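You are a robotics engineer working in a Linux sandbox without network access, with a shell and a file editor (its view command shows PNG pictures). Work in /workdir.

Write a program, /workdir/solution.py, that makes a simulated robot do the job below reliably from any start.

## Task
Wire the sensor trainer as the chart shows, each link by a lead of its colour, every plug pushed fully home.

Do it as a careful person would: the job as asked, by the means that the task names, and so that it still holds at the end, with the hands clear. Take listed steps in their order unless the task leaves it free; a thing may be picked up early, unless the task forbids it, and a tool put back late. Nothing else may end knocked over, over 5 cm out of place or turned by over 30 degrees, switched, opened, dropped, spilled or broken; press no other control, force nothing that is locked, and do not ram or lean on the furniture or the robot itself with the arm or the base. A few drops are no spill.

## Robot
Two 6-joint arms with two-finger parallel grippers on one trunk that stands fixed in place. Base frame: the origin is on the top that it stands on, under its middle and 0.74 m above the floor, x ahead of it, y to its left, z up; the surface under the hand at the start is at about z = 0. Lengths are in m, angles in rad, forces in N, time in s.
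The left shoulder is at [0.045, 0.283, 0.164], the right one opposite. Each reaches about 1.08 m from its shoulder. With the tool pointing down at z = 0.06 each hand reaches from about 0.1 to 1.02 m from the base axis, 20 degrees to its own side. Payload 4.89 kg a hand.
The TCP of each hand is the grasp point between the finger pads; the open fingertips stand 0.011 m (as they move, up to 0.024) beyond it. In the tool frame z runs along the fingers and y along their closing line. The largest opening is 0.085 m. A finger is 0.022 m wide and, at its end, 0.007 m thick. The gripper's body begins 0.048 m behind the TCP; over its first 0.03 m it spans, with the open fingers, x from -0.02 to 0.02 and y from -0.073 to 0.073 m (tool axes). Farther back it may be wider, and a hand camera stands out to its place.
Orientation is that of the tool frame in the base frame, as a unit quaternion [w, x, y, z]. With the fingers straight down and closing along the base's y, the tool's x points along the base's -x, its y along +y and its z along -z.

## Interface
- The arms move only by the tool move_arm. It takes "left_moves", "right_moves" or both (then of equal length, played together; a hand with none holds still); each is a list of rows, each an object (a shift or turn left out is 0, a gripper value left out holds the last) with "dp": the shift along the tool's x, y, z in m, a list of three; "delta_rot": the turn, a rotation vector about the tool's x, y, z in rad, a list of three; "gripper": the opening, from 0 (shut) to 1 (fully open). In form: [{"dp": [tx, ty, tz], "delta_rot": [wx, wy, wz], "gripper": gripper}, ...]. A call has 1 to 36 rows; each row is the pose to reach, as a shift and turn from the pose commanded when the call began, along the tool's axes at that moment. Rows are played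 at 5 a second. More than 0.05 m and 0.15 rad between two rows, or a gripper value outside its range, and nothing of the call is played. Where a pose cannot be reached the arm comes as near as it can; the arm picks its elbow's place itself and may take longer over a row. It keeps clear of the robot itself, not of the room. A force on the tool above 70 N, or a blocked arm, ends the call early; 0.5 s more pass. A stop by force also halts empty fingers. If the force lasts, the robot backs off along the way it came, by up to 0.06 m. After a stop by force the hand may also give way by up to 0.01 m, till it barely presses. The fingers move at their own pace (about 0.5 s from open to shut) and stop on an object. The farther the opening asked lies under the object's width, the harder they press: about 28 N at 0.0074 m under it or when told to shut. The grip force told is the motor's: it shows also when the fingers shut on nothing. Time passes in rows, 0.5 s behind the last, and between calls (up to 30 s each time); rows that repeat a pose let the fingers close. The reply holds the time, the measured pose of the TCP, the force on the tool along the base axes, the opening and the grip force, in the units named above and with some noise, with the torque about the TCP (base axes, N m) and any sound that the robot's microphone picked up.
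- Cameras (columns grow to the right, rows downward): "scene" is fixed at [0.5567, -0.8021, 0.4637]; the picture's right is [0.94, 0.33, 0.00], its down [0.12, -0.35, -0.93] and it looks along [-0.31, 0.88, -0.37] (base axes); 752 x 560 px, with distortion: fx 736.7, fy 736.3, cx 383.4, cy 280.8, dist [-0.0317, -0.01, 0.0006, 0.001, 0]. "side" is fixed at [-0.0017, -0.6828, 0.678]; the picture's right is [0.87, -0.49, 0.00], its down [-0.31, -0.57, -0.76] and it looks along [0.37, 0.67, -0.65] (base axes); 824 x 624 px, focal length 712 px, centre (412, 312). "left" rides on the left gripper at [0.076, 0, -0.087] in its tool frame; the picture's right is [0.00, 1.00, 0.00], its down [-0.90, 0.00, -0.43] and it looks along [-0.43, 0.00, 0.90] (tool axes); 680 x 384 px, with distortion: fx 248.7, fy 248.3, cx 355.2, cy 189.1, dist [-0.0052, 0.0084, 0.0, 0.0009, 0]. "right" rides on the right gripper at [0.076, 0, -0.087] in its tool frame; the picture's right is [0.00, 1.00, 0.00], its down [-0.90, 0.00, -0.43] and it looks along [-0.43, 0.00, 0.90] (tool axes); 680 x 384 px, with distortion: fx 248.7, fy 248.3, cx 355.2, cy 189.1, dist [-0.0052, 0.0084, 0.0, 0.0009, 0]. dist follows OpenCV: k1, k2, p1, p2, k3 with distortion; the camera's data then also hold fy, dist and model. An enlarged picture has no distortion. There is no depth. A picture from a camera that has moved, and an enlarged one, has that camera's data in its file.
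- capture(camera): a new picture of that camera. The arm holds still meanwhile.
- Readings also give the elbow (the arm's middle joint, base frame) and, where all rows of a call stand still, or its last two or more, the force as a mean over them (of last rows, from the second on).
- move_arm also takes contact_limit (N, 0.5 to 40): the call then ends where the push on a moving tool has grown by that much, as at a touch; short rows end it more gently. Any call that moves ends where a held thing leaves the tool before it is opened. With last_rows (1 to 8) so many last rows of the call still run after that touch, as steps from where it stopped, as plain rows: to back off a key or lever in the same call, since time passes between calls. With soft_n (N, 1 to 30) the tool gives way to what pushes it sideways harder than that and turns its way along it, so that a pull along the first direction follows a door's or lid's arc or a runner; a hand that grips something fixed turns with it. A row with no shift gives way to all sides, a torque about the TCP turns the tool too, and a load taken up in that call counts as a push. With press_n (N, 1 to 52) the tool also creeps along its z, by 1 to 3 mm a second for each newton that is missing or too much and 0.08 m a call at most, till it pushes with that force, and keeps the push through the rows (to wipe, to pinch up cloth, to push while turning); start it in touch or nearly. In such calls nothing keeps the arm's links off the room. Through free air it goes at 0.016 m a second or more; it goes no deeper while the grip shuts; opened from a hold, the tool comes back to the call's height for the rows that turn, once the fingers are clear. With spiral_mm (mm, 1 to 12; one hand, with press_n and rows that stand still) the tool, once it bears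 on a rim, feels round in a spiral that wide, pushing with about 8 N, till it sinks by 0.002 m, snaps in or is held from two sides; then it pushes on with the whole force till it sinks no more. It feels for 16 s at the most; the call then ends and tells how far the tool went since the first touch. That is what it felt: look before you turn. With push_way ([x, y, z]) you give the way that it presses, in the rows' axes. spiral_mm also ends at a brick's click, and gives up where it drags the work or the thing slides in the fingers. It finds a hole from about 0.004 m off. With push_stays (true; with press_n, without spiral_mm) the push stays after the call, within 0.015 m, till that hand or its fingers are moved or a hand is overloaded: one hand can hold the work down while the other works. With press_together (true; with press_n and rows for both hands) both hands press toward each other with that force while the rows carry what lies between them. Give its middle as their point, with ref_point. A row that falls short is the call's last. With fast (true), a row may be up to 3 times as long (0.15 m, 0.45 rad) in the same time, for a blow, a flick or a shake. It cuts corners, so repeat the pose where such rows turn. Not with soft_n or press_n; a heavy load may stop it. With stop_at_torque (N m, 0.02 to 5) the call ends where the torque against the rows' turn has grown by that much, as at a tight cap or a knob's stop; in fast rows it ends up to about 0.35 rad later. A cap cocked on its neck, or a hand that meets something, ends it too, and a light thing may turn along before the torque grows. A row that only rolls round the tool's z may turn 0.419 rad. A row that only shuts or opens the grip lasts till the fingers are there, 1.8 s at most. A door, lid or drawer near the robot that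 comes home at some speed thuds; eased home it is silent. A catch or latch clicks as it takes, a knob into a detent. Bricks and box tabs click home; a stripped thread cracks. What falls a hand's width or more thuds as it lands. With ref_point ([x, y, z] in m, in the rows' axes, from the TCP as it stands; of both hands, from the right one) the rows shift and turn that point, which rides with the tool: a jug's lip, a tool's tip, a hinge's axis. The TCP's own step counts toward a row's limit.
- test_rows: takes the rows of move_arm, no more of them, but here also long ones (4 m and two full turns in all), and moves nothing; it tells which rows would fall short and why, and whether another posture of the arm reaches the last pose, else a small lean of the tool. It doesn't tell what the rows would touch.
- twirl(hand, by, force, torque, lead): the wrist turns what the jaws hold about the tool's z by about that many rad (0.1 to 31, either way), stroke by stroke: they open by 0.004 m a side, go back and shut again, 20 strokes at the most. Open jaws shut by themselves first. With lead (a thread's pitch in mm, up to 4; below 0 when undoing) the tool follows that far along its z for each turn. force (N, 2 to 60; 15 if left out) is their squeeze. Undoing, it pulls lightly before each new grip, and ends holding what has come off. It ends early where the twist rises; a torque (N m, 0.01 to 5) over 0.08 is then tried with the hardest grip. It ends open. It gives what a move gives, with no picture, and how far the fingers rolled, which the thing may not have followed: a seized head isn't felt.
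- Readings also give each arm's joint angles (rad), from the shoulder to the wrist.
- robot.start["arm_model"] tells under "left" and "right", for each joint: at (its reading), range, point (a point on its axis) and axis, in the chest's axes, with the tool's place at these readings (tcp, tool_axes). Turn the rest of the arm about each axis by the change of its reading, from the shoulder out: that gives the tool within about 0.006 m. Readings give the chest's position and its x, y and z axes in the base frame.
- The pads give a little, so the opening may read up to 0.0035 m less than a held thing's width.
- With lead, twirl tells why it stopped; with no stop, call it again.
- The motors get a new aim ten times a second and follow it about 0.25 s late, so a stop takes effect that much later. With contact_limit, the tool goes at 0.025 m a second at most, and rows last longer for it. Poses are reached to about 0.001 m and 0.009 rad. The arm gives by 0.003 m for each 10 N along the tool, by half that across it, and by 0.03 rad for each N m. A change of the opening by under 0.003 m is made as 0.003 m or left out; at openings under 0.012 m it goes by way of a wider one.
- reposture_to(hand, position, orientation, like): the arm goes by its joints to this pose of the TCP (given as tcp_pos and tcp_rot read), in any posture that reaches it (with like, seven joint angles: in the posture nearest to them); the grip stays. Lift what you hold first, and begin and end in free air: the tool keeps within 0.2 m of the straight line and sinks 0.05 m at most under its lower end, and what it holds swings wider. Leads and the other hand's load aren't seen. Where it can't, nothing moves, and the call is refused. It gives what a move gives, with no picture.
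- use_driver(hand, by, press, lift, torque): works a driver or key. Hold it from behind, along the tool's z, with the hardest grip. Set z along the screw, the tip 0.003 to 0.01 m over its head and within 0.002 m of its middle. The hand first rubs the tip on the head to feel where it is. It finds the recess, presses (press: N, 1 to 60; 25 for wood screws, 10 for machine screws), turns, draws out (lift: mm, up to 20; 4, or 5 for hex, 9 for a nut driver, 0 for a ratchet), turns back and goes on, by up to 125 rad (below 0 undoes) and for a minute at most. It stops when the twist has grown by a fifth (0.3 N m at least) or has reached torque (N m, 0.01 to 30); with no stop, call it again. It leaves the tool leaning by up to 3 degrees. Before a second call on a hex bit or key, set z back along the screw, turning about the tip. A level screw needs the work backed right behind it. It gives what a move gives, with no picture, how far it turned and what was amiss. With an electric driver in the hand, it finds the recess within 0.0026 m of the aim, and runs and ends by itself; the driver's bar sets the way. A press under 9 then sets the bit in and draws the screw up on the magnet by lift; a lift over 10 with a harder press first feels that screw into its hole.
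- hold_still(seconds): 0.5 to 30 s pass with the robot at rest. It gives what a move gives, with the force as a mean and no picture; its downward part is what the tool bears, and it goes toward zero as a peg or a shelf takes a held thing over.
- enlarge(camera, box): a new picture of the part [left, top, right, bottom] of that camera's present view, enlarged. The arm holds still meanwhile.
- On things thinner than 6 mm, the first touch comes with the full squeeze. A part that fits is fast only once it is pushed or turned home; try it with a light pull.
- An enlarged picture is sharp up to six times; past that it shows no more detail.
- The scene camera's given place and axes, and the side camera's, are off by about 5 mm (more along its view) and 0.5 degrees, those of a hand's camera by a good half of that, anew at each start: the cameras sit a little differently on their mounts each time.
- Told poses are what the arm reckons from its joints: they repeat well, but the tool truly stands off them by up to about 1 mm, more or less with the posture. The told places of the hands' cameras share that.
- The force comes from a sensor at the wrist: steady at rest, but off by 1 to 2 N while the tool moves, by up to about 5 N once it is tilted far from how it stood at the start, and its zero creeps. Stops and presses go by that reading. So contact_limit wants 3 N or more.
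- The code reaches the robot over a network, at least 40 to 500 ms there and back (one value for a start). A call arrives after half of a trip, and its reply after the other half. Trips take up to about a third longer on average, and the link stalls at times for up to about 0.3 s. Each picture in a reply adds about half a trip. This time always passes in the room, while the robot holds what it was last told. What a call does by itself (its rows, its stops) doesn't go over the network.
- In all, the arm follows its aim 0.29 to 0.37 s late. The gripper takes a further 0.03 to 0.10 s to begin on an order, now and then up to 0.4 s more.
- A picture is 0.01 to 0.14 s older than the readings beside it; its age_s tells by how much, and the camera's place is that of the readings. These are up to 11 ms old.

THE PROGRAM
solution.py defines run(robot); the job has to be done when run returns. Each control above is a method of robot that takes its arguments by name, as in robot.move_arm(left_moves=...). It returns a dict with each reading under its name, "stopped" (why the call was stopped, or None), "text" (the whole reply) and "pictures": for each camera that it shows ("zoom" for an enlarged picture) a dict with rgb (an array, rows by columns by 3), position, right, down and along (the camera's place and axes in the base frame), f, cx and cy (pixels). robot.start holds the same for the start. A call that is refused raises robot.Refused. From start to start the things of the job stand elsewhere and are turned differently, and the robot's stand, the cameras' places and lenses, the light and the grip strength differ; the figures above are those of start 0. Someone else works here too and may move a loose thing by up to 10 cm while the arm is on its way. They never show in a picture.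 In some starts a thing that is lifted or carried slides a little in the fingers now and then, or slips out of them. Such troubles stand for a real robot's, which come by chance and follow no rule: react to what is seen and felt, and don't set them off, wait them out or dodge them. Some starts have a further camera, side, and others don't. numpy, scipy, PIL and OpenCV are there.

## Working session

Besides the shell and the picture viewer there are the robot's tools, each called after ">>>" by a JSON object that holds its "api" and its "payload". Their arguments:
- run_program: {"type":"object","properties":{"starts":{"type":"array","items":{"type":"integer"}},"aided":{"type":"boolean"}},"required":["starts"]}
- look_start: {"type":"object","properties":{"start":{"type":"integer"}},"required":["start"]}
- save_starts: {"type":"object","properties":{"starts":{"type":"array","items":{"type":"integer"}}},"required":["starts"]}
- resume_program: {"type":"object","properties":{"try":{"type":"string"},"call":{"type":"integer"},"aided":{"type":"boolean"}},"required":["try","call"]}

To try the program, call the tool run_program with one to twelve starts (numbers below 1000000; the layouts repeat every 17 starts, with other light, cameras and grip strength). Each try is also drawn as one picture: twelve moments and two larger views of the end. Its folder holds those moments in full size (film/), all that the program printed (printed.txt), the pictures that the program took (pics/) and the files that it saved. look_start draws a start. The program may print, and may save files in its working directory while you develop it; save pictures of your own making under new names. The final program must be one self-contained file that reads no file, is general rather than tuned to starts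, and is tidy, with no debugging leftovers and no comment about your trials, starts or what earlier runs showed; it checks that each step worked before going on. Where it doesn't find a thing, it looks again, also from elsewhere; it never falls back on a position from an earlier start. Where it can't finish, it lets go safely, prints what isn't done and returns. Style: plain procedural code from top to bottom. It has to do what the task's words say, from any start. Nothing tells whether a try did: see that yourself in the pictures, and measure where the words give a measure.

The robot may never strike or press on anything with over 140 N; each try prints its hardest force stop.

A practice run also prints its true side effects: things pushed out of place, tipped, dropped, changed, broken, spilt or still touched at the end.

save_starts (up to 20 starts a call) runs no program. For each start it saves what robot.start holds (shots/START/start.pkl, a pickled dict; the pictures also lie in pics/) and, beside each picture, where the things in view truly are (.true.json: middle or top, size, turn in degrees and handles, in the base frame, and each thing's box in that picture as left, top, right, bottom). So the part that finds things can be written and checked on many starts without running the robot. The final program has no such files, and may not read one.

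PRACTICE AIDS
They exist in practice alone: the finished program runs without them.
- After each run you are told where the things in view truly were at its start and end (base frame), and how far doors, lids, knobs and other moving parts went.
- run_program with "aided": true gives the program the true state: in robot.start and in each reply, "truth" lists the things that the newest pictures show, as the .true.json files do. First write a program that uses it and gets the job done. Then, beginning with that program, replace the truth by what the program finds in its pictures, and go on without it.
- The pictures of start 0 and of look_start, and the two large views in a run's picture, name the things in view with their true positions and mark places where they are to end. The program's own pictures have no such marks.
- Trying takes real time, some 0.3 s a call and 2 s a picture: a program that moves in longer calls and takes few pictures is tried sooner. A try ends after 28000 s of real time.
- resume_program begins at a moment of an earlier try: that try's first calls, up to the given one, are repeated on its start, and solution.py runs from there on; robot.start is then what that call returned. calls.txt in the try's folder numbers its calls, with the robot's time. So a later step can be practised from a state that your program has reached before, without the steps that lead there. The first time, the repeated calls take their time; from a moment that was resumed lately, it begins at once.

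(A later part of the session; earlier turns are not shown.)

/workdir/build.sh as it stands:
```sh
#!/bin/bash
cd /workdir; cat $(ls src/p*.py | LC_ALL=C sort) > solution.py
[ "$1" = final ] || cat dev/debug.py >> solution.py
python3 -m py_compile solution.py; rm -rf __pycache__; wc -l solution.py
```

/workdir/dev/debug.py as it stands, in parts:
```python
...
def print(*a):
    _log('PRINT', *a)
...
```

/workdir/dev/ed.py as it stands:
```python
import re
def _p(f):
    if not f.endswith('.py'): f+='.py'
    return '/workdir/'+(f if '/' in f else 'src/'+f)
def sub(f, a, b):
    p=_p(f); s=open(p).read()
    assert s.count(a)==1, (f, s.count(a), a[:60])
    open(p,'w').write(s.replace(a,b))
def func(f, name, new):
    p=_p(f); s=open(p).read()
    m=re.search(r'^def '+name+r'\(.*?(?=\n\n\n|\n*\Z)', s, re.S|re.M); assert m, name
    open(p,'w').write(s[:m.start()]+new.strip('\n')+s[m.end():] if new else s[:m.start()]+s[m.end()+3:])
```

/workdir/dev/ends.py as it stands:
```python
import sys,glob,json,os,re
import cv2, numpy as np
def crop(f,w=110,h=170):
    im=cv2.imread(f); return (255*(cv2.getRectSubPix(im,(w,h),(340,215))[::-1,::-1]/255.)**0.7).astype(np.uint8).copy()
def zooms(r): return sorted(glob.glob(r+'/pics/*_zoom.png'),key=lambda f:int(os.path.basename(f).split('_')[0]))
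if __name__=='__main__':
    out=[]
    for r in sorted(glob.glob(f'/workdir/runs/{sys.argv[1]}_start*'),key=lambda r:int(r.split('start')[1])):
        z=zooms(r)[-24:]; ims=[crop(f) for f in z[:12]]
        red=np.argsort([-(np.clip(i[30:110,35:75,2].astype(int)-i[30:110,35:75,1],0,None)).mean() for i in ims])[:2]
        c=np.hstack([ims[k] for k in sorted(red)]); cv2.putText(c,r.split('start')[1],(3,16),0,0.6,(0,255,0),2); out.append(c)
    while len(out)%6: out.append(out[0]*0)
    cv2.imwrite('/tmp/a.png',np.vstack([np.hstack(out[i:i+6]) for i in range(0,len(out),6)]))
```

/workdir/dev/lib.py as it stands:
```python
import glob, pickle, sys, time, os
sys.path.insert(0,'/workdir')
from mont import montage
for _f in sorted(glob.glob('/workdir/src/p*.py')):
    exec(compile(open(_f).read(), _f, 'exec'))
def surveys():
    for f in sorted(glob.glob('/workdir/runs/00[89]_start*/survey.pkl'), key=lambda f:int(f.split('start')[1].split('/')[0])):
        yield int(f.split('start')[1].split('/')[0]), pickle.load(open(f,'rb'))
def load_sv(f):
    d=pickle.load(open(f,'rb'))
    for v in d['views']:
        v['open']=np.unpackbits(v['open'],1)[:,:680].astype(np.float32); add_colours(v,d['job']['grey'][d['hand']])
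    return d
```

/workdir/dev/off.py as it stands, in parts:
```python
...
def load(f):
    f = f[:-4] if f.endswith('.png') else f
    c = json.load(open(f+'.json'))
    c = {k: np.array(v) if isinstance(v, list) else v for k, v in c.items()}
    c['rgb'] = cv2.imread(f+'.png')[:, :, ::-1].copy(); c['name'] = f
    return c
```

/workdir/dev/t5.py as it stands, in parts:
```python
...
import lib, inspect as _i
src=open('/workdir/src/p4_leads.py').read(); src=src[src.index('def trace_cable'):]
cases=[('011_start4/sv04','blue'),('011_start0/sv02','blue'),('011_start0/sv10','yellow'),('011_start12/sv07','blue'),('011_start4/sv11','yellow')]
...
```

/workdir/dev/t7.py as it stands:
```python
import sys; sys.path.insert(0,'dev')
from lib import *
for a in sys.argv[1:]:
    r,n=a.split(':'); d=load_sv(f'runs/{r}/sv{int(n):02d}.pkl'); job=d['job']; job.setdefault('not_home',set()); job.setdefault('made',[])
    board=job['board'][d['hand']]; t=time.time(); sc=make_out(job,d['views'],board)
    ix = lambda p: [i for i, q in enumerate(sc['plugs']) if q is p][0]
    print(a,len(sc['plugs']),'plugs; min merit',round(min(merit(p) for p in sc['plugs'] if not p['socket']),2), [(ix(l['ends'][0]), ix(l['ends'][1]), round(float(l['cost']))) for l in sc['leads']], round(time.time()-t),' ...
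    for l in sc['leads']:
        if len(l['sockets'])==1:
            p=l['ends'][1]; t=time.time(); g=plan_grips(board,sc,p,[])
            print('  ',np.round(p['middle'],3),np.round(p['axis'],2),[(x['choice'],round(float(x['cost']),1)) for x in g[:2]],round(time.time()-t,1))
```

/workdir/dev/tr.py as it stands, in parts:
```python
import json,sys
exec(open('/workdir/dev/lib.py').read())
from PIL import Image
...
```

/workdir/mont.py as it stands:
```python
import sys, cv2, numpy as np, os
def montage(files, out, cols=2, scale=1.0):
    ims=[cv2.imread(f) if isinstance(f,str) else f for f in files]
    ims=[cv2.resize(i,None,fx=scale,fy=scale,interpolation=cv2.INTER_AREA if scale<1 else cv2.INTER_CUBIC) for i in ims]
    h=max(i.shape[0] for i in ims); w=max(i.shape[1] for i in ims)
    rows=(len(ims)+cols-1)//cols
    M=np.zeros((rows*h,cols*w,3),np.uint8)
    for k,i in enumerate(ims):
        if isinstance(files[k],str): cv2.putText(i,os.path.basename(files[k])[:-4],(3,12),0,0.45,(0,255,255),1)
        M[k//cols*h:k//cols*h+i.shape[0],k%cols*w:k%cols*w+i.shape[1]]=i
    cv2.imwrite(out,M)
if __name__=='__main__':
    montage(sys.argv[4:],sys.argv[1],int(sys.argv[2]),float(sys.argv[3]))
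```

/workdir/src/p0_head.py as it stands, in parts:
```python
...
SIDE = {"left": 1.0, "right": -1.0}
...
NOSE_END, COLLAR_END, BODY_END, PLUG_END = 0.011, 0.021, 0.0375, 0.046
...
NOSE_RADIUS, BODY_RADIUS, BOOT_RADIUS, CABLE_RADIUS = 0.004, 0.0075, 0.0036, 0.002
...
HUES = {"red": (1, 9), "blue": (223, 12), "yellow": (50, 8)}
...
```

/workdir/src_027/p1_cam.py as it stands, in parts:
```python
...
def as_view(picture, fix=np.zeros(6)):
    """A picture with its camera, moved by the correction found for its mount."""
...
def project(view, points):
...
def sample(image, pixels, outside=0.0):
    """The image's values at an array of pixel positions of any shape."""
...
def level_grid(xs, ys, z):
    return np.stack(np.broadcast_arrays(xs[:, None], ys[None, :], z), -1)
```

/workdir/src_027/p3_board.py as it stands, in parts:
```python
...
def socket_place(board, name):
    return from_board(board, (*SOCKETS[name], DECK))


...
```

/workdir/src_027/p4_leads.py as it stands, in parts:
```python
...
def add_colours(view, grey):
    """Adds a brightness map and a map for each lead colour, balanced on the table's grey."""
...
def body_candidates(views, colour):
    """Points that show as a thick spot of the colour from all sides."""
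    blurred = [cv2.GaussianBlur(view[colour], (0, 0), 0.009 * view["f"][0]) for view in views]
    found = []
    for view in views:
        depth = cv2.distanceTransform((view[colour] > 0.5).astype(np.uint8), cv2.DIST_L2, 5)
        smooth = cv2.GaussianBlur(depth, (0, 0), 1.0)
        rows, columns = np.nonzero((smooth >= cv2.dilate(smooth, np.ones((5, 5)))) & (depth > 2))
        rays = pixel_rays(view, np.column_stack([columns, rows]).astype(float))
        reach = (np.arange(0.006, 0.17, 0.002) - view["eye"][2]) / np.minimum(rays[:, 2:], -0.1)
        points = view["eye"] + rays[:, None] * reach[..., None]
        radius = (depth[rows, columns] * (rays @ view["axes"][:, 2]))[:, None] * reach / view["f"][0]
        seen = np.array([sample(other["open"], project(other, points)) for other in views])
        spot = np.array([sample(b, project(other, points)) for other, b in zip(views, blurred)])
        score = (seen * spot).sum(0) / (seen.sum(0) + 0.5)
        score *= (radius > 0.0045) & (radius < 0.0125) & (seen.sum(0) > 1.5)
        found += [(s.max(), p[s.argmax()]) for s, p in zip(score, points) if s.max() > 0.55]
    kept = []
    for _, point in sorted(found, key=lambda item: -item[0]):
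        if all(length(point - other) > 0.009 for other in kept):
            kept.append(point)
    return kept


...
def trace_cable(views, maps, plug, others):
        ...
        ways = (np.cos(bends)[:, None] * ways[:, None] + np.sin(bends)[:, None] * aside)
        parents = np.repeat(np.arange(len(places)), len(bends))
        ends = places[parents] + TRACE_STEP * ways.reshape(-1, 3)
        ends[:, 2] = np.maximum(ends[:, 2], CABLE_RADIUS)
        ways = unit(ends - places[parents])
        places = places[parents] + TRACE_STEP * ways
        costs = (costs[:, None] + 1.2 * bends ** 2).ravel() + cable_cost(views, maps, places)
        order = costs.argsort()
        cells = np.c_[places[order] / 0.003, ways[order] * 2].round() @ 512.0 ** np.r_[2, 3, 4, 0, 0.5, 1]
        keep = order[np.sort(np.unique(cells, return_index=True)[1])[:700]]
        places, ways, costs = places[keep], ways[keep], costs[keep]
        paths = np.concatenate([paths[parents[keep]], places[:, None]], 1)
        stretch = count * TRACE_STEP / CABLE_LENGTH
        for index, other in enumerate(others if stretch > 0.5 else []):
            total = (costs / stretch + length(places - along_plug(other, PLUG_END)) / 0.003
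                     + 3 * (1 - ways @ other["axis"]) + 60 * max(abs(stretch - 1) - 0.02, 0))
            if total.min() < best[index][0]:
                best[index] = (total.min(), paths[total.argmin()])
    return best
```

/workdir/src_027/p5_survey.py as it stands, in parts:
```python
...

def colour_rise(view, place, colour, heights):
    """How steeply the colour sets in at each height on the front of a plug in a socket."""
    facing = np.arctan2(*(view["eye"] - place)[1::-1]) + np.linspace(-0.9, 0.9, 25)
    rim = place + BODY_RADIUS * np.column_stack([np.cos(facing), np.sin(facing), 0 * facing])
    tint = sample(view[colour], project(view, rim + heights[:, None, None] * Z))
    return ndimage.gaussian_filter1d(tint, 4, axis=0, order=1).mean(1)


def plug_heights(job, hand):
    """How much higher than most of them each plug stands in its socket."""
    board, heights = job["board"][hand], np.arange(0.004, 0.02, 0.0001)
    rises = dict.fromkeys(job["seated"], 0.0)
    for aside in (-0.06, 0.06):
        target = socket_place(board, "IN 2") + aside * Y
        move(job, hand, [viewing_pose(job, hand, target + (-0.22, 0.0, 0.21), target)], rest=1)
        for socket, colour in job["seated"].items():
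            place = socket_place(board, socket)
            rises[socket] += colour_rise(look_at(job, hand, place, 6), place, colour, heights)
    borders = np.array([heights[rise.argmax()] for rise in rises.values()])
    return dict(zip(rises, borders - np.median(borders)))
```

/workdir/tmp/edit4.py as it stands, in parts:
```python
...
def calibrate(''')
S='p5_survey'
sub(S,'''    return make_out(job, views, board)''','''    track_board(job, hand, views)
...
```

View /tmp/a.png

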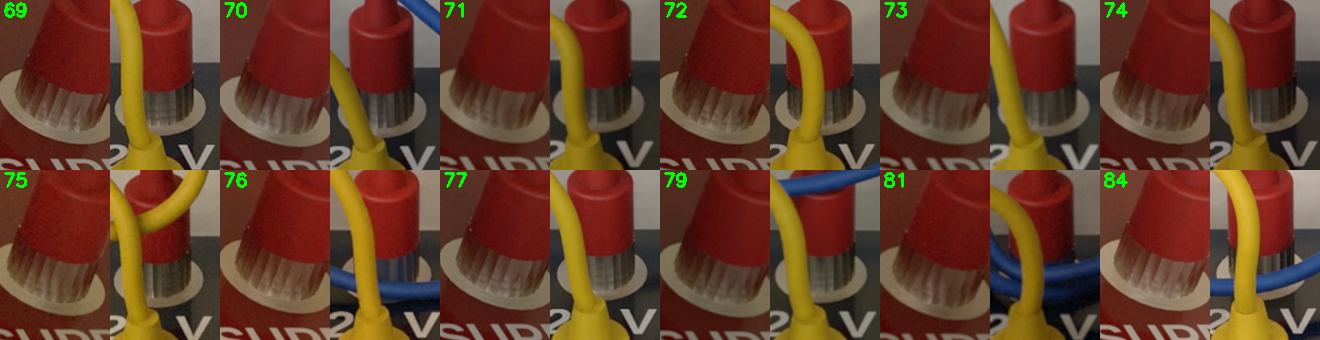

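```bash
cd /workdir && python3 - <<'E'
import sys; sys.path.insert(0,'dev')
from ends import *
z=[f for f in zooms('runs/027_start81') if json.load(open(f[:-3]+'json'))['f']>1300]
print(len(z))
a=np.hstack([crop(z[i],220,220) for i in range(1,len(z),12)])
z=[f for f in zooms('runs/024_start35') if json.load(open(f[:-3]+'json'))['f']>1300]
z2=[f for f in zooms('runs/026_start64') if json.load(open(f[:-3]+'json'))['f']>1300]
b=np.hstack([crop(f,220,220) for f in (z[8],z[20],z[10],z[22],z2[9],z2[21])])
cv2.imwrite('/tmp/a.png',np.vstack([a,b]))
E
sed -n '/^\[588/,$p' runs/027_start81/log.txt | grep -v "   plug" | cut -c1-150
```

```text
72
[588 1372s] HEIGHTS {'SUPPLY': 0.0, '24 V': 2.5, 'BUZZER': 0.4, 'OUT 2': -0.3, 'LAMP': 0.1, 'OUT 1': -0.3, 'METAL': 0.0, 'IN 1': -0.4, 'LIMIT': -0.2, 
[605 1402s] SURVEY 16 right
[605 1402s]   leads [(0, 1, 10.5, 310), (4, 5, 18.6, 320), (2, 3, 25.1, 270), (10, 11, 7.3, 320), (8, 9, 7.3, 315), (6, 7, 8.0, 315)]
[631 1433s] HEIGHTS {'SUPPLY': 0.1, '24 V': 2.6, 'BUZZER': 0.5, 'OUT 2': -0.2, 'LAMP': 0.2, 'OUT 1': -0.2, 'METAL': -0.1, 'IN 1': -0.2, 'LIMIT': -0.4,
[631 1433s]    grips [483.5, -50.7, 60.0] [([0.6, -1.0, 0.027, 0.0], 6.3)] 0.5s
[635 1446s]   picked tip [12.6, 0.0, 42.9] w 0.0147 24.7
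[636 1447s]    nudge -7.0 went [-0.1, -0.3, -0.3] dF [-2.6, -2.7, 15.1] T [0.01, -0.16, -0.14]
[637 1449s]    nudge -4.0 went [0.4, -0.4, -0.4] dF [-1.5, 0.4, 7.4] T [0.07, -0.19, -0.12]
[638 1450s]   NOT HOME depth 11.5 xy [0.1, -0.2] F [-1.6, 1.6, 2.1]
[654 1479s] SURVEY 17 right
[654 1479s]   leads [(0, 1, 13.0, 305), (4, 5, 18.3, 310), (2, 3, 25.7, 270), (10, 11, 7.8, 315), (8, 9, 7.2, 315), (6, 7, 8.2, 315)]
[680 1512s] HEIGHTS {'SUPPLY': 0.2, '24 V': 0.4, 'BUZZER': 0.4, 'OUT 2': -0.2, 'LAMP': 0.2, 'OUT 1': -0.3, 'METAL': -0.1, 'IN 1': -0.2, 'LIMIT': -0.2,
[685 1528s] PRINT SUPPLY to 24 V by a red lead: done
[685 1528s] PRINT BUZZER to OUT 2 by a blue lead: done
[685 1528s] PRINT LAMP to OUT 1 by a blue lead: done
[685 1528s] PRINT METAL to IN 1 by a yellow lead: done
[685 1528s] PRINT LIMIT to IN 2 by a yellow lead: done
[685 1528s] PRINT LIGHT to IN 3 by a yellow lead: done
[685 1528s] real 3324
```

View /tmp/a.png

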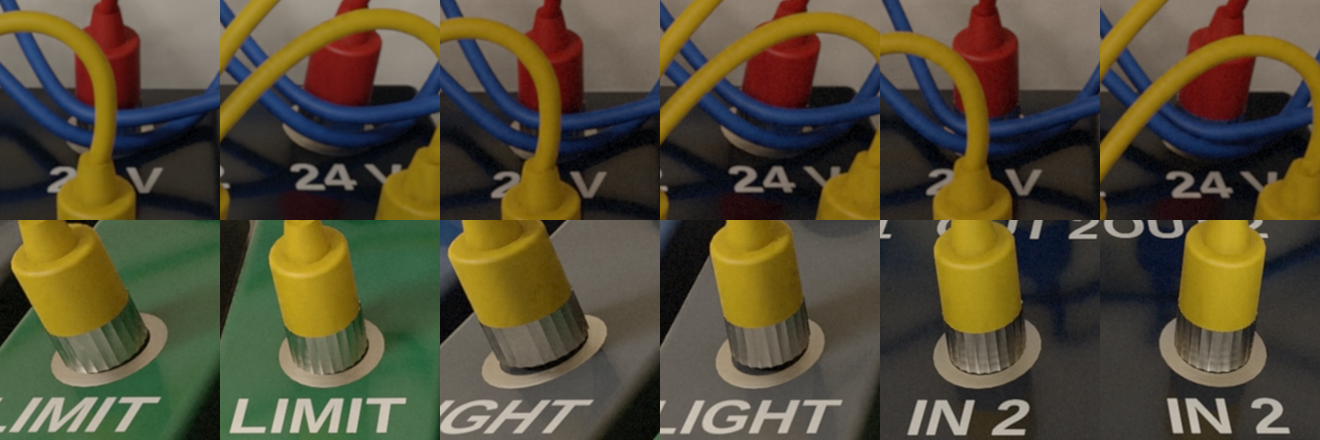

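```bash
cd /workdir && python3 - <<'E'
import sys; sys.path.insert(0,'/workdir/dev')
from ed import *
func('p5_survey','colour_rise','''
def colour_rise(view, place, colour, heights):
    """How steeply the metal changes to the colour at each height on a plug in a socket."""
    facing = np.arctan2(*(view["eye"] - place)[1::-1]) + np.linspace(-0.9, 0.9, 25)
    rim = place + BODY_RADIUS * np.column_stack([np.cos(facing), np.sin(facing), 0 * facing])
    front = project(view, rim + heights[:, None, None] * Z)
    rise = ndimage.gaussian_filter1d(sample(view[colour], front), 4, axis=0, order=1)
    cables = sum(sample(view[other], front) for other in HUES if other != colour)
    return (rise * (ndimage.maximum_filter1d(cables, 25, axis=0) < 0.7)).mean(1)
''')
sub('p5_survey','''    borders = np.array([heights[rise.argmax()] for rise in rises.values()])
    return dict(zip(rises, borders - np.median(borders)))
''','''    borders = {socket: heights[rise.argmax()] for socket, rise in rises.items() if rise.max() > 0.015}
    usual = np.median(list(borders.values()) or 0.0)
    return {socket: border - usual for socket, border in borders.items()}
''')
sub('p5_survey','"""How much higher than most of them each plug stands in its socket."""','"""How much higher than most of them each plug stands, unless cables hide it."""')
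E
cat > dev/th.py <<'E'
import json,sys
exec(open('/workdir/dev/lib.py').read())
sys.path.insert(0,'/workdir/dev')
from ends import zooms
from PIL import Image
def pic(f):
    d=json.load(open(f[:-3]+'json')); d['rgb']=np.array(Image.open(f).convert('RGB')); return d
for r in sorted(glob.glob('/workdir/runs/02[467]_start*')):
    z=[f for f in zooms(r) if json.load(open(f[:-3]+'json'))['f']>1300]
    if not z: continue
    job=pickle.load(open(sorted(glob.glob(r+'/sv*.pkl'))[-1],'rb'))['job']
    L=open(r+'/log.txt').read().split('\n'); hands=[]; olds=[]
    for l in L:
        if 'SURVEY' in l: h=l.split()[-1]
        if 'HEIGHTS' in l: hands.append(h); olds.append(eval(l.split('HEIGHTS')[1]))
    col={s:l[2] for l in job['links'] for s in l[:2]}; heights=np.arange(0.004, 0.02, 0.0001)
    z=z[-24*len(hands):]
    for k,(h,old) in enumerate(zip(hands,olds)):
        R={}
        for j,s in enumerate(old):
            R[s]=sum(colour_rise(add_colours(as_view(pic(z[24*k+12*m+j]),job['fix'][h]),job['grey'][h]),socket_place(job['board'][h],s),col[s],heights) for m in (0,1))
        b=np.array([heights[x.argmax()] for x in R.values()]); p=np.array([x.max() for x in R.values()])
        print(r[14:17],r[-2:],' '.join(f"{x:4.1f}" for x in (b-np.median(b))*1000),'| peak min %.3f'%p.min(), list(R)[p.argmin()])
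E
python3 dev/th.py
```

```text
024 35  0.0 -0.3 -0.2 -0.2 -0.2  0.0  0.0  0.6  1.0  0.0  2.3 -0.1 | peak min 0.075 LIMIT
024 35  0.2 -0.4 -0.1 -0.2 -0.1 -0.1 -0.2  0.6  1.0  0.0  2.1  0.0 | peak min 0.075 LIMIT
024 35  0.2 -0.2  0.0 -0.1  0.0  0.0 -0.1  0.7  0.1  2.1  0.0 -0.2 | peak min 0.083 OUT 1
024 35  0.3 -0.0  0.1 -0.0  0.1 -0.2  0.1  0.7  0.2 -0.0 -0.2 -0.0 | peak min 0.075 OUT 1
026 51 -0.4 -0.1  0.2  0.1  0.0  0.0  0.4  0.0  0.0 -0.2  0.0 -0.2 | peak min 0.079 SUPPLY
026 53 -0.3 -0.3  0.2 -0.2  0.1  0.0  0.1 -0.2  0.2  0.4  0.0 -0.3 | peak min 0.088 OUT 2
026 57 -0.1  0.1  0.5 -0.2  0.1  0.0  0.0  0.0  0.8 -0.2  0.8 -0.5 | peak min 0.065 OUT 2
026 59  0.2  0.8  0.7  0.2  0.2  0.0 -0.1 -0.2 -0.1 -0.7 -0.4 -0.2 | peak min 0.084 SUPPLY
026 61 -0.1  0.0  0.4  0.1  0.1 -0.1  0.2 -0.1  0.1 -0.2  0.0 -0.2 | peak min 0.048 OUT 1
026 62 -0.4  0.2  0.0 -0.1 -0.1 -0.4  0.2  0.3  0.2 -0.0  0.3 -0.0 | peak min 0.090 SUPPLY
026 63  0.0  0.0  0.4 -0.1  0.0 -0.2  0.3  0.0  0.3 -0.4 -0.4  0.3 | peak min 0.070 SUPPLY
026 64 -0.3  1.1  0.4  0.1 -0.0  0.2 -0.0 -0.3  0.3  1.1 -0.0 -0.7 | peak min 0.023 24 V
026 64 -0.2  1.1  0.4  0.0  0.0  0.0 -0.2 -0.5  0.0  0.1 -0.2 -0.6 | peak min 0.025 24 V
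026 65  0.1  0.0  0.3 -0.3  0.0 -0.3 -0.2 -0.4  0.3 -0.2  0.4 -0.0 | peak min 0.055 SUPPLY
026 66  0.2  0.3  0.5 -0.1  0.2  0.0  0.0 -0.1 -0.4 -0.4 -0.6 -0.3 | peak min 0.069 SUPPLY
026 67 -0.1  0.0  0.3  0.0  0.0 -0.0 -0.0  0.3 -0.1 -0.1 -0.0  0.3 | peak min 0.080 SUPPLY
027 69 -0.2 -0.2  0.2  0.0  0.1 -0.1  0.3 -0.1  0.0 -0.3  0.0  0.4 | peak min 0.085 SUPPLY
027 70  0.2  0.0  0.5  0.1  0.4  0.2  0.0 -0.4 -0.3 -0.6 -0.4  0.0 | peak min 0.080 SUPPLY
027 71 -0.6 -0.2 -0.1 -0.4 -0.3  0.0  0.8  0.5  0.7  0.5  1.1  0.0 | peak min 0.052 OUT 2
027 71 -0.6 -0.3  0.0 -0.6 -0.3  0.0  0.9  0.3  0.7  0.5  1.0  0.0 | peak min 0.048 OUT 2
027 72 -0.2 -0.3  0.0 -0.1 -0.2  0.0  0.0  0.0  0.0  0.3  0.8  0.9 | peak min 0.090 SUPPLY
027 73 -0.1 -0.3  0.3 -0.2 -0.1 -0.4  0.3  0.0  0.2 -0.3  0.9  0.0 | peak min 0.088 SUPPLY
027 74 -0.0 -0.3  0.3 -0.5 -0.2 -0.5  0.3  0.0  0.3  0.4 -0.2  0.0 | peak min 0.030 IN 1
027 75  0.5  0.0  0.3  0.0  0.4 -0.0  0.2 -0.0 -1.3 -0.1 -0.1 -0.3 | peak min 0.078 OUT 1
027 76 -0.0  0.3  0.1 -0.2  0.1  0.1  0.2 -0.3  0.1 -0.7 -0.0 -0.3 | peak min 0.079 OUT 1
027 77 -0.1  0.0  0.3 -0.2  0.0 -0.1  0.1 -0.3  0.2  0.8 -0.1  0.2 | peak min 0.071 SUPPLY
027 79 -0.1  0.5  0.8  0.1  0.4  0.0  0.1  0.0  0.0 -0.1 -0.5 -0.7 | peak min 0.077 METAL
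027 81  0.0  3.1  0.4 -0.3  0.1 -0.3  0.0 -0.4 -0.2 -0.0 -0.3  0.6 | peak min 0.042 24 V
027 81  0.1  3.3  0.5 -0.1  0.2 -0.2 -0.1 -0.2 -0.4  0.1 -0.3  0.8 | peak min 0.038 24 V
027 81  0.2  0.9  0.4 -0.2  0.2 -0.3 -0.1 -0.2 -0.2  0.1 -0.3  0.3 | peak min 0.063 24 V
027 84 -0.5  0.0  0.1 -0.1 -0.1  0.0  0.3  0.4  0.3 -0.3  0.1  0.0 | peak min 0.075 SUPPLY
```

```bash
cd /workdir && python3 - <<'E'
import sys; sys.path.insert(0,'/workdir/dev')
from ed import *
sub('p5_survey','''    cables = sum(sample(view[other], front) for other in HUES if other != colour)
    return (rise * (ndimage.maximum_filter1d(cables, 25, axis=0) < 0.7)).mean(1)
''','''    border = front[np.abs(heights - (COLLAR_END - NOSE_END)) < 0.002]
    cables = sum(sample(view[other], border) for other in HUES if other != colour)
    return (rise * (cables.max(0) < 0.8)).mean(1)
''')
E
python3 dev/th.py | awk '{ if ($(NF-1)<0.07 || $(NF-2)+0>0 && $(NF-2)<0.07) print }'
```

```text
026 57 -0.1  0.1  0.5 -0.2  0.1  0.0  0.0  0.0  0.8 -0.2  0.8 -0.5 | peak min 0.064 OUT 2
026 61 -0.1  0.0  0.4  0.1  0.1 -0.1  0.2 -0.1  0.1 -0.2  0.0 -0.2 | peak min 0.048 OUT 1
026 64 -0.3  0.2  0.4  0.1 -0.0  0.2 -0.0 -0.3  0.3  1.1 -0.0 -0.7 | peak min 0.020 24 V
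026 64 -0.1 -0.1  0.5  0.1  0.1  0.1 -0.1 -0.4  0.1  0.2 -0.1 -0.5 | peak min 0.007 24 V
026 65  0.1  0.0  0.4 -0.3  0.0 -0.3 -0.2 -0.4  0.3 -0.2  0.4 -0.0 | peak min 0.055 SUPPLY
026 66  0.2  0.3  0.5 -0.1  0.2  0.0  0.0 -0.1 -0.4 -0.4 -0.6 -0.3 | peak min 0.069 SUPPLY
027 71 -0.6 -0.2  0.0 -0.3 -0.3  0.0  0.8  0.5  0.7  0.5  1.1  0.0 | peak min 0.043 OUT 2
027 71 -0.6 -0.3 -0.1 -0.6 -0.3  0.0  0.9  0.3  0.7  0.5  1.0  0.0 | peak min 0.046 OUT 2
027 74 -0.0 -0.3  0.3 -0.5 -0.2 -0.5  0.3  0.0  0.3  0.4 -0.2  0.0 | peak min 0.030 IN 1
027 81  0.0  9.9  0.4 -0.3  0.1 -0.3  0.0 -0.4 -0.2 -0.0 -0.3  0.6 | peak min 0.002 24 V
027 81  0.1  8.6  0.5 -0.1  0.2 -0.2 -0.1 -0.2 -0.4  0.1 -0.3  0.8 | peak min 0.002 24 V
027 81  0.3  0.1  0.5 -0.2  0.3 -0.3 -0.0 -0.2 -0.2  0.2 -0.3  0.4 | peak min 0.012 24 V
```

>>> {"api": "save_starts", "payload": {"starts": [1000,1001,1002,1003,1004,1005,1006,1007,1008,1009,1010,1011,1012,1013,1014,1015,1016,1017,1018,1019]}}

```text
shots/1000: start.pkl, pics/000_scene.true.json, pics/000_right.true.json, pics/000_left.true.json, pics/000_side.true.json
shots/1001: start.pkl, pics/000_scene.true.json, pics/000_right.true.json, pics/000_left.true.json, pics/000_side.true.json
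shots/1002: start.pkl, pics/000_scene.true.json, pics/000_right.true.json, pics/000_left.true.json, pics/000_side.true.json
shots/1003: start.pkl, pics/000_scene.true.json, pics/000_right.true.json, pics/000_left.true.json, pics/000_side.true.json
shots/1004: start.pkl, pics/000_scene.true.json, pics/000_right.true.json, pics/000_left.true.json, pics/000_side.true.json
shots/1005: start.pkl, pics/000_scene.true.json, pics/000_right.true.json, pics/000_left.true.json, pics/000_side.true.json
shots/1006: start.pkl, pics/000_scene.true.json, pics/000_right.true.json, pics/000_left.true.json, pics/000_side.true.json
shots/1007: start.pkl, pics/000_scene.true.json, pics/000_right.true.json, pics/000_left.true.json, pics/000_side.true.json
shots/1008: start.pkl, pics/000_scene.true.json, pics/000_right.true.json, pics/000_left.true.json, pics/000_side.true.json
shots/1009: start.pkl, pics/000_scene.true.json, pics/000_right.true.json, pics/000_left.true.json, pics/000_side.true.json
shots/1010: start.pkl, pics/000_scene.true.json, pics/000_right.true.json, pics/000_left.true.json, pics/000_side.true.json
shots/1011: start.pkl, pics/000_scene.true.json, pics/000_right.true.json, pics/000_left.true.json, pics/000_side.true.json
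shots/1012: start.pkl, pics/000_scene.true.json, pics/000_right.true.json, pics/000_left.true.json, pics/000_side.true.json
shots/1013: start.pkl, pics/000_scene.true.json, pics/000_right.true.json, pics/000_left.true.json, pics/000_side.true.json
shots/1014: start.pkl, pics/000_scene.true.json, pics/000_right.true.json, pics/000_left.true.json, pics/000_side.true.json
shots/1015: start.pkl, pics/000_scene.true.json, pics/000_right.true.json, pics/000_left.true.json, pics/000_side.true.json
shots/1016: start.pkl, pics/000_scene.true.json, pics/000_right.true.json, pics/000_left.true.json, pics/000_side.true.json
shots/1017: start.pkl, pics/000_scene.true.json, pics/000_right.true.json, pics/000_left.true.json, pics/000_side.true.json
shots/1018: start.pkl, pics/000_scene.true.json, pics/000_right.true.json, pics/000_left.true.json, pics/000_side.true.json
shots/1019: start.pkl, pics/000_scene.true.json, pics/000_right.true.json, pics/000_left.true.json, pics/000_side.true.json
```

```bash
cd /workdir && ls shots | tr '\n' ' '; ls shots/1000 shots/1000/pics
```

```text
0 1 10 100 1000 1001 1002 1003 1004 1005 1006 1007 1008 1009 1010 1011 1012 1013 1014 1015 1016 1017 1018 1019 11 12 13 14 15 16 17 18 19 2 20002 3 300003 4 5 54321 6 7 8 9 999999 shots/1000:
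pics
start.pkl

shots/1000/pics:
000_left.json
000_left.png
000_left.true.json
000_right.json
000_right.png
000_right.true.json
000_scene.json
000_scene.png
000_scene.true.json
000_side.json
000_side.png
000_side.true.json
```

>>> {"api": "save_starts", "payload": {"starts": [1020,1021,1022,1023,1024,1025,1026,1027,1028,1029,1030,1031,1032,1033,1034,1035,1036,1037,1038,1039]}}

```text
shots/1020: start.pkl, pics/000_scene.true.json, pics/000_right.true.json, pics/000_left.true.json, pics/000_side.true.json
shots/1021: start.pkl, pics/000_scene.true.json, pics/000_right.true.json, pics/000_left.true.json, pics/000_side.true.json
shots/1022: start.pkl, pics/000_scene.true.json, pics/000_right.true.json, pics/000_left.true.json, pics/000_side.true.json
shots/1023: start.pkl, pics/000_scene.true.json, pics/000_right.true.json, pics/000_left.true.json, pics/000_side.true.json
shots/1024: start.pkl, pics/000_scene.true.json, pics/000_right.true.json, pics/000_left.true.json, pics/000_side.true.json
shots/1025: start.pkl, pics/000_scene.true.json, pics/000_right.true.json, pics/000_left.true.json, pics/000_side.true.json
shots/1026: start.pkl, pics/000_scene.true.json, pics/000_right.true.json, pics/000_left.true.json, pics/000_side.true.json
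shots/1027: start.pkl, pics/000_scene.true.json, pics/000_right.true.json, pics/000_left.true.json, pics/000_side.true.json
shots/1028: start.pkl, pics/000_scene.true.json, pics/000_right.true.json, pics/000_left.true.json, pics/000_side.true.json
shots/1029: start.pkl, pics/000_scene.true.json, pics/000_right.true.json, pics/000_left.true.json, pics/000_side.true.json
shots/1030: start.pkl, pics/000_scene.true.json, pics/000_right.true.json, pics/000_left.true.json, pics/000_side.true.json
shots/1031: start.pkl, pics/000_scene.true.json, pics/000_right.true.json, pics/000_left.true.json, pics/000_side.true.json
shots/1032: start.pkl, pics/000_scene.true.json, pics/000_right.true.json, pics/000_left.true.json, pics/000_side.true.json
shots/1033: start.pkl, pics/000_scene.true.json, pics/000_right.true.json, pics/000_left.true.json, pics/000_side.true.json
shots/1034: start.pkl, pics/000_scene.true.json, pics/000_right.true.json, pics/000_left.true.json, pics/000_side.true.json
shots/1035: start.pkl, pics/000_scene.true.json, pics/000_right.true.json, pics/000_left.true.json, pics/000_side.true.json
shots/1036: start.pkl, pics/000_scene.true.json, pics/000_right.true.json, pics/000_left.true.json, pics/000_side.true.json
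shots/1037: start.pkl, pics/000_scene.true.json, pics/000_right.true.json, pics/000_left.true.json, pics/000_side.true.json
shots/1038: start.pkl, pics/000_scene.true.json, pics/000_right.true.json, pics/000_left.true.json, pics/000_side.true.json
shots/1039: start.pkl, pics/000_scene.true.json, pics/000_right.true.json, pics/000_left.true.json, pics/000_side.true.json
```

>>> {"api": "save_starts", "payload": {"starts": [1040,1041,1042,1043,1044,1045,1046,1047,1048,1049,1050,1051,1052,1053,1054,1055,1056,1057,1058,1059]}}

```text
shots/1040: start.pkl, pics/000_scene.true.json, pics/000_right.true.json, pics/000_left.true.json, pics/000_side.true.json
shots/1041: start.pkl, pics/000_scene.true.json, pics/000_right.true.json, pics/000_left.true.json, pics/000_side.true.json
shots/1042: start.pkl, pics/000_scene.true.json, pics/000_right.true.json, pics/000_left.true.json, pics/000_side.true.json
shots/1043: start.pkl, pics/000_scene.true.json, pics/000_right.true.json, pics/000_left.true.json, pics/000_side.true.json
shots/1044: start.pkl, pics/000_scene.true.json, pics/000_right.true.json, pics/000_left.true.json, pics/000_side.true.json
shots/1045: start.pkl, pics/000_scene.true.json, pics/000_right.true.json, pics/000_left.true.json, pics/000_side.true.json
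shots/1046: start.pkl, pics/000_scene.true.json, pics/000_right.true.json, pics/000_left.true.json, pics/000_side.true.json
shots/1047: start.pkl, pics/000_scene.true.json, pics/000_right.true.json, pics/000_left.true.json, pics/000_side.true.json
shots/1048: start.pkl, pics/000_scene.true.json, pics/000_right.true.json, pics/000_left.true.json, pics/000_side.true.json
shots/1049: start.pkl, pics/000_scene.true.json, pics/000_right.true.json, pics/000_left.true.json, pics/000_side.true.json
shots/1050: start.pkl, pics/000_scene.true.json, pics/000_right.true.json, pics/000_left.true.json, pics/000_side.true.json
shots/1051: start.pkl, pics/000_scene.true.json, pics/000_right.true.json, pics/000_left.true.json, pics/000_side.true.json
shots/1052: start.pkl, pics/000_scene.true.json, pics/000_right.true.json, pics/000_left.true.json, pics/000_side.true.json
shots/1053: start.pkl, pics/000_scene.true.json, pics/000_right.true.json, pics/000_left.true.json, pics/000_side.true.json
shots/1054: start.pkl, pics/000_scene.true.json, pics/000_right.true.json, pics/000_left.true.json, pics/000_side.true.json
shots/1055: start.pkl, pics/000_scene.true.json, pics/000_right.true.json, pics/000_left.true.json, pics/000_side.true.json
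shots/1056: start.pkl, pics/000_scene.true.json, pics/000_right.true.json, pics/000_left.true.json, pics/000_side.true.json
shots/1057: start.pkl, pics/000_scene.true.json, pics/000_right.true.json, pics/000_left.true.json, pics/000_side.true.json
shots/1058: start.pkl, pics/000_scene.true.json, pics/000_right.true.json, pics/000_left.true.json, pics/000_side.true.json
shots/1059: start.pkl, pics/000_scene.true.json, pics/000_right.true.json, pics/000_left.true.json, pics/000_side.true.json
```

>>> {"api": "save_starts", "payload": {"starts": [1060,1061,1062,1063,1064,1065,1066,1067,1068,1069,1070,1071,1072,1073,1074,1075,1076,1077,1078,1079]}}

```text
shots/1060: start.pkl, pics/000_scene.true.json, pics/000_right.true.json, pics/000_left.true.json, pics/000_side.true.json
shots/1061: start.pkl, pics/000_scene.true.json, pics/000_right.true.json, pics/000_left.true.json, pics/000_side.true.json
shots/1062: start.pkl, pics/000_scene.true.json, pics/000_right.true.json, pics/000_left.true.json, pics/000_side.true.json
shots/1063: start.pkl, pics/000_scene.true.json, pics/000_right.true.json, pics/000_left.true.json, pics/000_side.true.json
shots/1064: start.pkl, pics/000_scene.true.json, pics/000_right.true.json, pics/000_left.true.json, pics/000_side.true.json
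shots/1065: start.pkl, pics/000_scene.true.json, pics/000_right.true.json, pics/000_left.true.json, pics/000_side.true.json
shots/1066: start.pkl, pics/000_scene.true.json, pics/000_right.true.json, pics/000_left.true.json, pics/000_side.true.json
shots/1067: start.pkl, pics/000_scene.true.json, pics/000_right.true.json, pics/000_left.true.json, pics/000_side.true.json
shots/1068: start.pkl, pics/000_scene.true.json, pics/000_right.true.json, pics/000_left.true.json, pics/000_side.true.json
shots/1069: start.pkl, pics/000_scene.true.json, pics/000_right.true.json, pics/000_left.true.json, pics/000_side.true.json
shots/1070: start.pkl, pics/000_scene.true.json, pics/000_right.true.json, pics/000_left.true.json, pics/000_side.true.json
shots/1071: start.pkl, pics/000_scene.true.json, pics/000_right.true.json, pics/000_left.true.json, pics/000_side.true.json
shots/1072: start.pkl, pics/000_scene.true.json, pics/000_right.true.json, pics/000_left.true.json, pics/000_side.true.json
shots/1073: start.pkl, pics/000_scene.true.json, pics/000_right.true.json, pics/000_left.true.json, pics/000_side.true.json
shots/1074: start.pkl, pics/000_scene.true.json, pics/000_right.true.json, pics/000_left.true.json, pics/000_side.true.json
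shots/1075: start.pkl, pics/000_scene.true.json, pics/000_right.true.json, pics/000_left.true.json, pics/000_side.true.json
shots/1076: start.pkl, pics/000_scene.true.json, pics/000_right.true.json, pics/000_left.true.json, pics/000_side.true.json
shots/1077: start.pkl, pics/000_scene.true.json, pics/000_right.true.json, pics/000_left.true.json, pics/000_side.true.json
shots/1078: start.pkl, pics/000_scene.true.json, pics/000_right.true.json, pics/000_left.true.json, pics/000_side.true.json
shots/1079: start.pkl, pics/000_scene.true.json, pics/000_right.true.json, pics/000_left.true.json, pics/000_side.true.json
```

>>> {"api": "save_starts", "payload": {"starts": [1080,1081,1082,1083,1084,1085,1086,1087,1088,1089,1090,1091,1092,1093,1094,1095,1096,1097,1098,1099]}}

```text
shots/1080: start.pkl, pics/000_scene.true.json, pics/000_right.true.json, pics/000_left.true.json, pics/000_side.true.json
shots/1081: start.pkl, pics/000_scene.true.json, pics/000_right.true.json, pics/000_left.true.json, pics/000_side.true.json
shots/1082: start.pkl, pics/000_scene.true.json, pics/000_right.true.json, pics/000_left.true.json, pics/000_side.true.json
shots/1083: start.pkl, pics/000_scene.true.json, pics/000_right.true.json, pics/000_left.true.json, pics/000_side.true.json
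shots/1084: start.pkl, pics/000_scene.true.json, pics/000_right.true.json, pics/000_left.true.json, pics/000_side.true.json
shots/1085: start.pkl, pics/000_scene.true.json, pics/000_right.true.json, pics/000_left.true.json, pics/000_side.true.json
shots/1086: start.pkl, pics/000_scene.true.json, pics/000_right.true.json, pics/000_left.true.json, pics/000_side.true.json
shots/1087: start.pkl, pics/000_scene.true.json, pics/000_right.true.json, pics/000_left.true.json, pics/000_side.true.json
shots/1088: start.pkl, pics/000_scene.true.json, pics/000_right.true.json, pics/000_left.true.json, pics/000_side.true.json
shots/1089: start.pkl, pics/000_scene.true.json, pics/000_right.true.json, pics/000_left.true.json, pics/000_side.true.json
shots/1090: start.pkl, pics/000_scene.true.json, pics/000_right.true.json, pics/000_left.true.json, pics/000_side.true.json
shots/1091: start.pkl, pics/000_scene.true.json, pics/000_right.true.json, pics/000_left.true.json, pics/000_side.true.json
shots/1092: start.pkl, pics/000_scene.true.json, pics/000_right.true.json, pics/000_left.true.json, pics/000_side.true.json
shots/1093: start.pkl, pics/000_scene.true.json, pics/000_right.true.json, pics/000_left.true.json, pics/000_side.true.json
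shots/1094: start.pkl, pics/000_scene.true.json, pics/000_right.true.json, pics/000_left.true.json, pics/000_side.true.json
shots/1095: start.pkl, pics/000_scene.true.json, pics/000_right.true.json, pics/000_left.true.json, pics/000_side.true.json
shots/1096: start.pkl, pics/000_scene.true.json, pics/000_right.true.json, pics/000_left.true.json, pics/000_side.true.json
shots/1097: start.pkl, pics/000_scene.true.json, pics/000_right.true.json, pics/000_left.true.json, pics/000_side.true.json
shots/1098: start.pkl, pics/000_scene.true.json, pics/000_right.true.json, pics/000_left.true.json, pics/000_side.true.json
shots/1099: start.pkl, pics/000_scene.true.json, pics/000_right.true.json, pics/000_left.true.json, pics/000_side.true.json
```

```bash
cd /workdir && cat > dev/light.py <<'E'
import json,sys
exec(open('/workdir/dev/lib.py').read())
from PIL import Image
def stats(d):
    o=[]
    for h in SIDE:
        p=json.load(open(f'{d}/pics/000_{h}.json')); p['rgb']=np.array(Image.open(f'{d}/pics/000_{h}.png').convert('RGB')); v=as_view(p)
        g=level_grid(np.arange(0.22,0.34,0.004),np.arange(0.05,0.35,0.004)*SIDE[h],0.0); q=project(v,g)
        f=p['rgb'].astype(np.float32); ok=(q>2).all(-1)&(q<(678,382)).all(-1)
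        grey=np.median(sample(f,q)[ok],0); m=f.mean(2)
        noise=np.median(np.abs(sample(m-cv2.GaussianBlur(m,(0,0),2),q.round())[ok]))/grey.mean()
        g1=ndimage.gaussian_gradient_magnitude(m,0.6); g2=ndimage.gaussian_gradient_magnitude(m,2)
        o.append([grey.mean(),grey[0]/grey[2],2*grey[1]/(grey[0]+grey[2]),noise*100,np.percentile(g1,99.7)/np.percentile(g2,99.7),p['f']])
    return np.array(o)
new={int(d[6:]):stats(d) for d in glob.glob('shots/1???')}
old={int(d.split('start')[1]):stats(d) for d in glob.glob('runs/016_s*')+glob.glob('runs/02[167]_s*')}
print(len(new))
for k,n in enumerate(['bright','R/B','G','noise','sharp','f']):
    a=np.array([v[:,k] for s,v in old.items() if s!=52])
    lo=sorted(new,key=lambda s:new[s][:,k].min())[:3]; hi=sorted(new,key=lambda s:-new[s][:,k].max())[:3]
    print(n,'tried %.2f..%.2f'%(a.min(),a.max()),'s52',old[52][:,k].round(2),'| low',[(s,s%17,round(new[s][:,k].min(),2)) for s in lo],'high',[(s,s%17,round(new[s][:,k].max(),2)) for s in hi])
E
python3 dev/light.py 2>&1 | sed 's/np.float64//g'
```

```text
numpy/_core/fromnumeric.py:3860: RuntimeWarning: Mean of empty slice.
  return _methods._mean(a, axis=axis, dtype=dtype,
numpy/_core/_methods.py:136: RuntimeWarning: invalid value encountered in divide
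  ret = um.true_divide(
numpy/_core/_methods.py:144: RuntimeWarning: invalid value encountered in divide
  ret = ret.dtype.type(ret / rcount)
100
bright tried nan..nan s52 [98.98   nan] | low [(1096, 8, (nan)), (1039, 2, (nan)), (1009, 6, (nan))] high [(1096, 8, (nan)), (1039, 2, (nan)), (1009, 6, (nan))]
R/B tried nan..nan s52 [1.17  nan] | low [(1096, 8, (nan)), (1039, 2, (nan)), (1009, 6, (nan))] high [(1096, 8, (nan)), (1039, 2, (nan)), (1009, 6, (nan))]
G tried nan..nan s52 [1.03  nan] | low [(1096, 8, (nan)), (1039, 2, (nan)), (1009, 6, (nan))] high [(1096, 8, (nan)), (1039, 2, (nan)), (1009, 6, (nan))]
noise tried nan..nan s52 [1.96  nan] | low [(1096, 8, (nan)), (1039, 2, (nan)), (1009, 6, (nan))] high [(1096, 8, (nan)), (1039, 2, (nan)), (1009, 6, (nan))]
sharp tried 1.68..3.35 s52 [2.81 2.66] | low [(1084, 13, (1.68)), (1044, 7, (1.74)), (1030, 10, (1.74))] high [(1095, 7, (3.44)), (1094, 6, (3.34)), (1080, 9, (3.3))]
f tried 248.70..248.70 s52 [248.7 248.7] | low [(1096, 8, (248.7)), (1039, 2, (248.7)), (1009, 6, (248.7))] high [(1096, 8, (248.7)), (1039, 2, (248.7)), (1009, 6, (248.7))]
```

```bash
cd /workdir && sed -i 's/g=level_grid(np.arange(0.22,0.34,0.004),np.arange(0.05,0.35,0.004)\*SIDE\[h\],0.0)/g=level_grid(np.arange(0.22,0.55,0.004),np.arange(0.3,0.42,0.004)*SIDE[h],0.0)/' dev/light.py; python3 dev/light.py 2>&1 | sed 's/np.float64//g'
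```

```text
100
bright tried 59.27..164.58 s52 [ 94.69 102.16] | low [(1045, 8, (72.96)), (1083, 12, (75.26)), (1032, 12, (77.33))] high [(1049, 12, (148.8)), (1043, 6, (148.72)), (1066, 12, (146.24))]
R/B tried 1.10..1.56 s52 [1.27 1.23] | low [(1069, 15, (1.02)), (1010, 7, (1.06)), (1003, 0, (1.1))] high [(1063, 9, (1.72)), (1090, 2, (1.61)), (1024, 4, (1.59))]
G tried 0.99..1.08 s52 [1.05 1.06] | low [(1025, 5, (1.0)), (1094, 6, (1.0)), (1051, 14, (1.0))] high [(1028, 8, (1.08)), (1052, 15, (1.08)), (1032, 12, (1.08))]
noise tried 0.32..2.13 s52 [1.73 0.69] | low [(1043, 6, (0.28)), (1093, 5, (0.31)), (1066, 12, (0.34))] high [(1079, 8, (2.19)), (1045, 8, (2.07)), (1093, 5, (1.72))]
sharp tried 1.68..3.35 s52 [2.81 2.66] | low [(1084, 13, (1.68)), (1044, 7, (1.74)), (1030, 10, (1.74))] high [(1095, 7, (3.44)), (1094, 6, (3.34)), (1080, 9, (3.3))]
f tried 248.70..248.70 s52 [248.7 248.7] | low [(1096, 8, (248.7)), (1039, 2, (248.7)), (1009, 6, (248.7))] high [(1096, 8, (248.7)), (1039, 2, (248.7)), (1009, 6, (248.7))]
```

```bash
cd /workdir && ./build.sh final && awk 'length>100{print FILENAME":"FNR": "length}' solution.py; python3 - <<'E'
import ast,re
s=open('/workdir/solution.py').read(); t=ast.parse(s)
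names=[n.name for n in t.body if isinstance(n,(ast.FunctionDef,ast.ClassDef))]
for n in t.body:
    if isinstance(n,ast.Assign): names+=[x.id for x in ast.walk(n.targets[0]) if isinstance(x,ast.Name)]
print('unused',[n for n in names if len(re.findall(r'\b'+n+r'\b',s))<2])
for f in t.body:
    if isinstance(f,ast.FunctionDef):
        st={x.id for x in ast.walk(f) if isinstance(x,ast.Name) and isinstance(x.ctx,ast.Store)}|{a.arg for a in f.args.args}
        ld={x.id for x in ast.walk(f) if isinstance(x,ast.Name) and isinstance(x.ctx,ast.Load)}
        if st-ld-{'_'}: print(f.name,st-ld)
print(len(re.findall(r'\n\n\n\n',s)), [m.group(1) for m in re.finditer(r'[^\n]\n\n?(def \w+|# ---)',s) ])
E
grep -n -B3 "^# -----" solution.py | head -50
```

```text
1490 solution.py
solution.py:485: 101
solution.py:629: 106
solution.py:804: 102
unused ['run']
0 ['def unit', 'def tool_pose', 'def from_board', 'def add_colours', 'def obstacles', 'def in_base', 'def near_socket', 'def word_shape', 'def side_of']
81-    """This hand cannot get there."""
82-
83-
84:# ---------------------------------------------------------------- geometry and cameras
--
168-    return parts[..., [[1, 3, 0], [1, 4, 0], [2, 4, 0], [2, 3, 0]]]
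169-
170-
171:# ---------------------------------------------------------------- moving and looking
--
286-    return as_view(job["robot"].enlarge(camera=hand, box=box)["pictures"]["zoom"], fix)
287-
288-
289:# ---------------------------------------------------------------- the trainer
--
430-    return True
431-
432-
433:# ---------------------------------------------------------------- seeing the leads
--
806-    return {socket: border - usual for socket, border in borders.items()}
807-
808-
809:# ---------------------------------------------------------------- choosing a grip
--
995-        raise Trouble("the way is blocked")
996-
997-
998:# ---------------------------------------------------------------- the plug in the hand
--
1077-        raise Trouble("the plug has to be gripped anew")
1078-
1079-
1080:# ---------------------------------------------------------------- plugging in
--
1237-            return
1238-
1239-
1240:# ---------------------------------------------------------------- reading the chart
--
1312-    raise Trouble("the chart cannot be read")
1313-
1314-
1315:# ---------------------------------------------------------------- the job
```

```bash
cd /workdir && python3 - <<'E'
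import sys; sys.path.insert(0,'/workdir/dev')
from ed import *
sub('p4_leads','''        radius = (depth[rows, columns] * (rays @ view["axes"][:, 2]))[:, None] * reach / view["f"][0]
''','''        radius = depth[rows, columns, None] * (rays @ view["axes"][:, 2:]) * reach / view["f"][0]
''')
sub('p4_leads','''        cells = np.c_[places[order] / 0.003, ways[order] * 2].round() @ 512.0 ** np.r_[2, 3, 4, 0, 0.5, 1]
        keep = order[np.sort(np.unique(cells, return_index=True)[1])[:700]]
''','''        cells = np.c_[places / 0.003, ways * 2].round() @ 512.0 ** np.r_[2, 3, 4, 0, 0.5, 1]
        keep = order[np.sort(np.unique(cells[order], return_index=True)[1])[:700]]
''')
sub('p5_survey','''    borders = {socket: heights[rise.argmax()] for socket, rise in rises.items() if rise.max() > 0.015}
''','''    borders = {socket: heights[rise.argmax()] for socket, rise in rises.items()
               if rise.max() > 0.015}
''')
E
./build.sh; rm -rf src_028; cp -r src src_028; python3 dev/t7.py 027_start69:1 2>&1 | tail -5 | cut -c1-200
```

```text
1627 solution.py
027_start69:1 12 plugs; min merit 0.81 [(0, 1, 10), (4, 5, 7), (2, 3, 7), (8, 9, 7), (6, 7, 6)] 10 s
```

```bash
cd /workdir; grep -m1 -A13 "SURVEY 1 " runs/027_start69/log.txt | tail -4 | cut -c1-200; diff -rq src src_028; wc -l solution.py; ls runs | tail -3
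```

```text
[48 76s]    plug 9 yellow  [84, 106, 9] hd -19 tilt 90 lk [0.11, 0.16, 0.67]
[48 76s]    plug 10 yellow  [224, 303, 10] hd 8 tilt 84 lk [0.46, 0.06, 0.66]
[48 76s]    plug 11 yellow  [208, 355, 9] hd 9 tilt 90 lk [0.4, 0.08, 0.62]
[48 76s]   leads [(0, 1, 10.2, 315), (4, 5, 6.8, 320), (2, 3, 7.2, 310), (8, 9, 6.9, 315), (6, 7, 6.4, 315)]
1627 solution.py
027_start79
027_start81
027_start84
```

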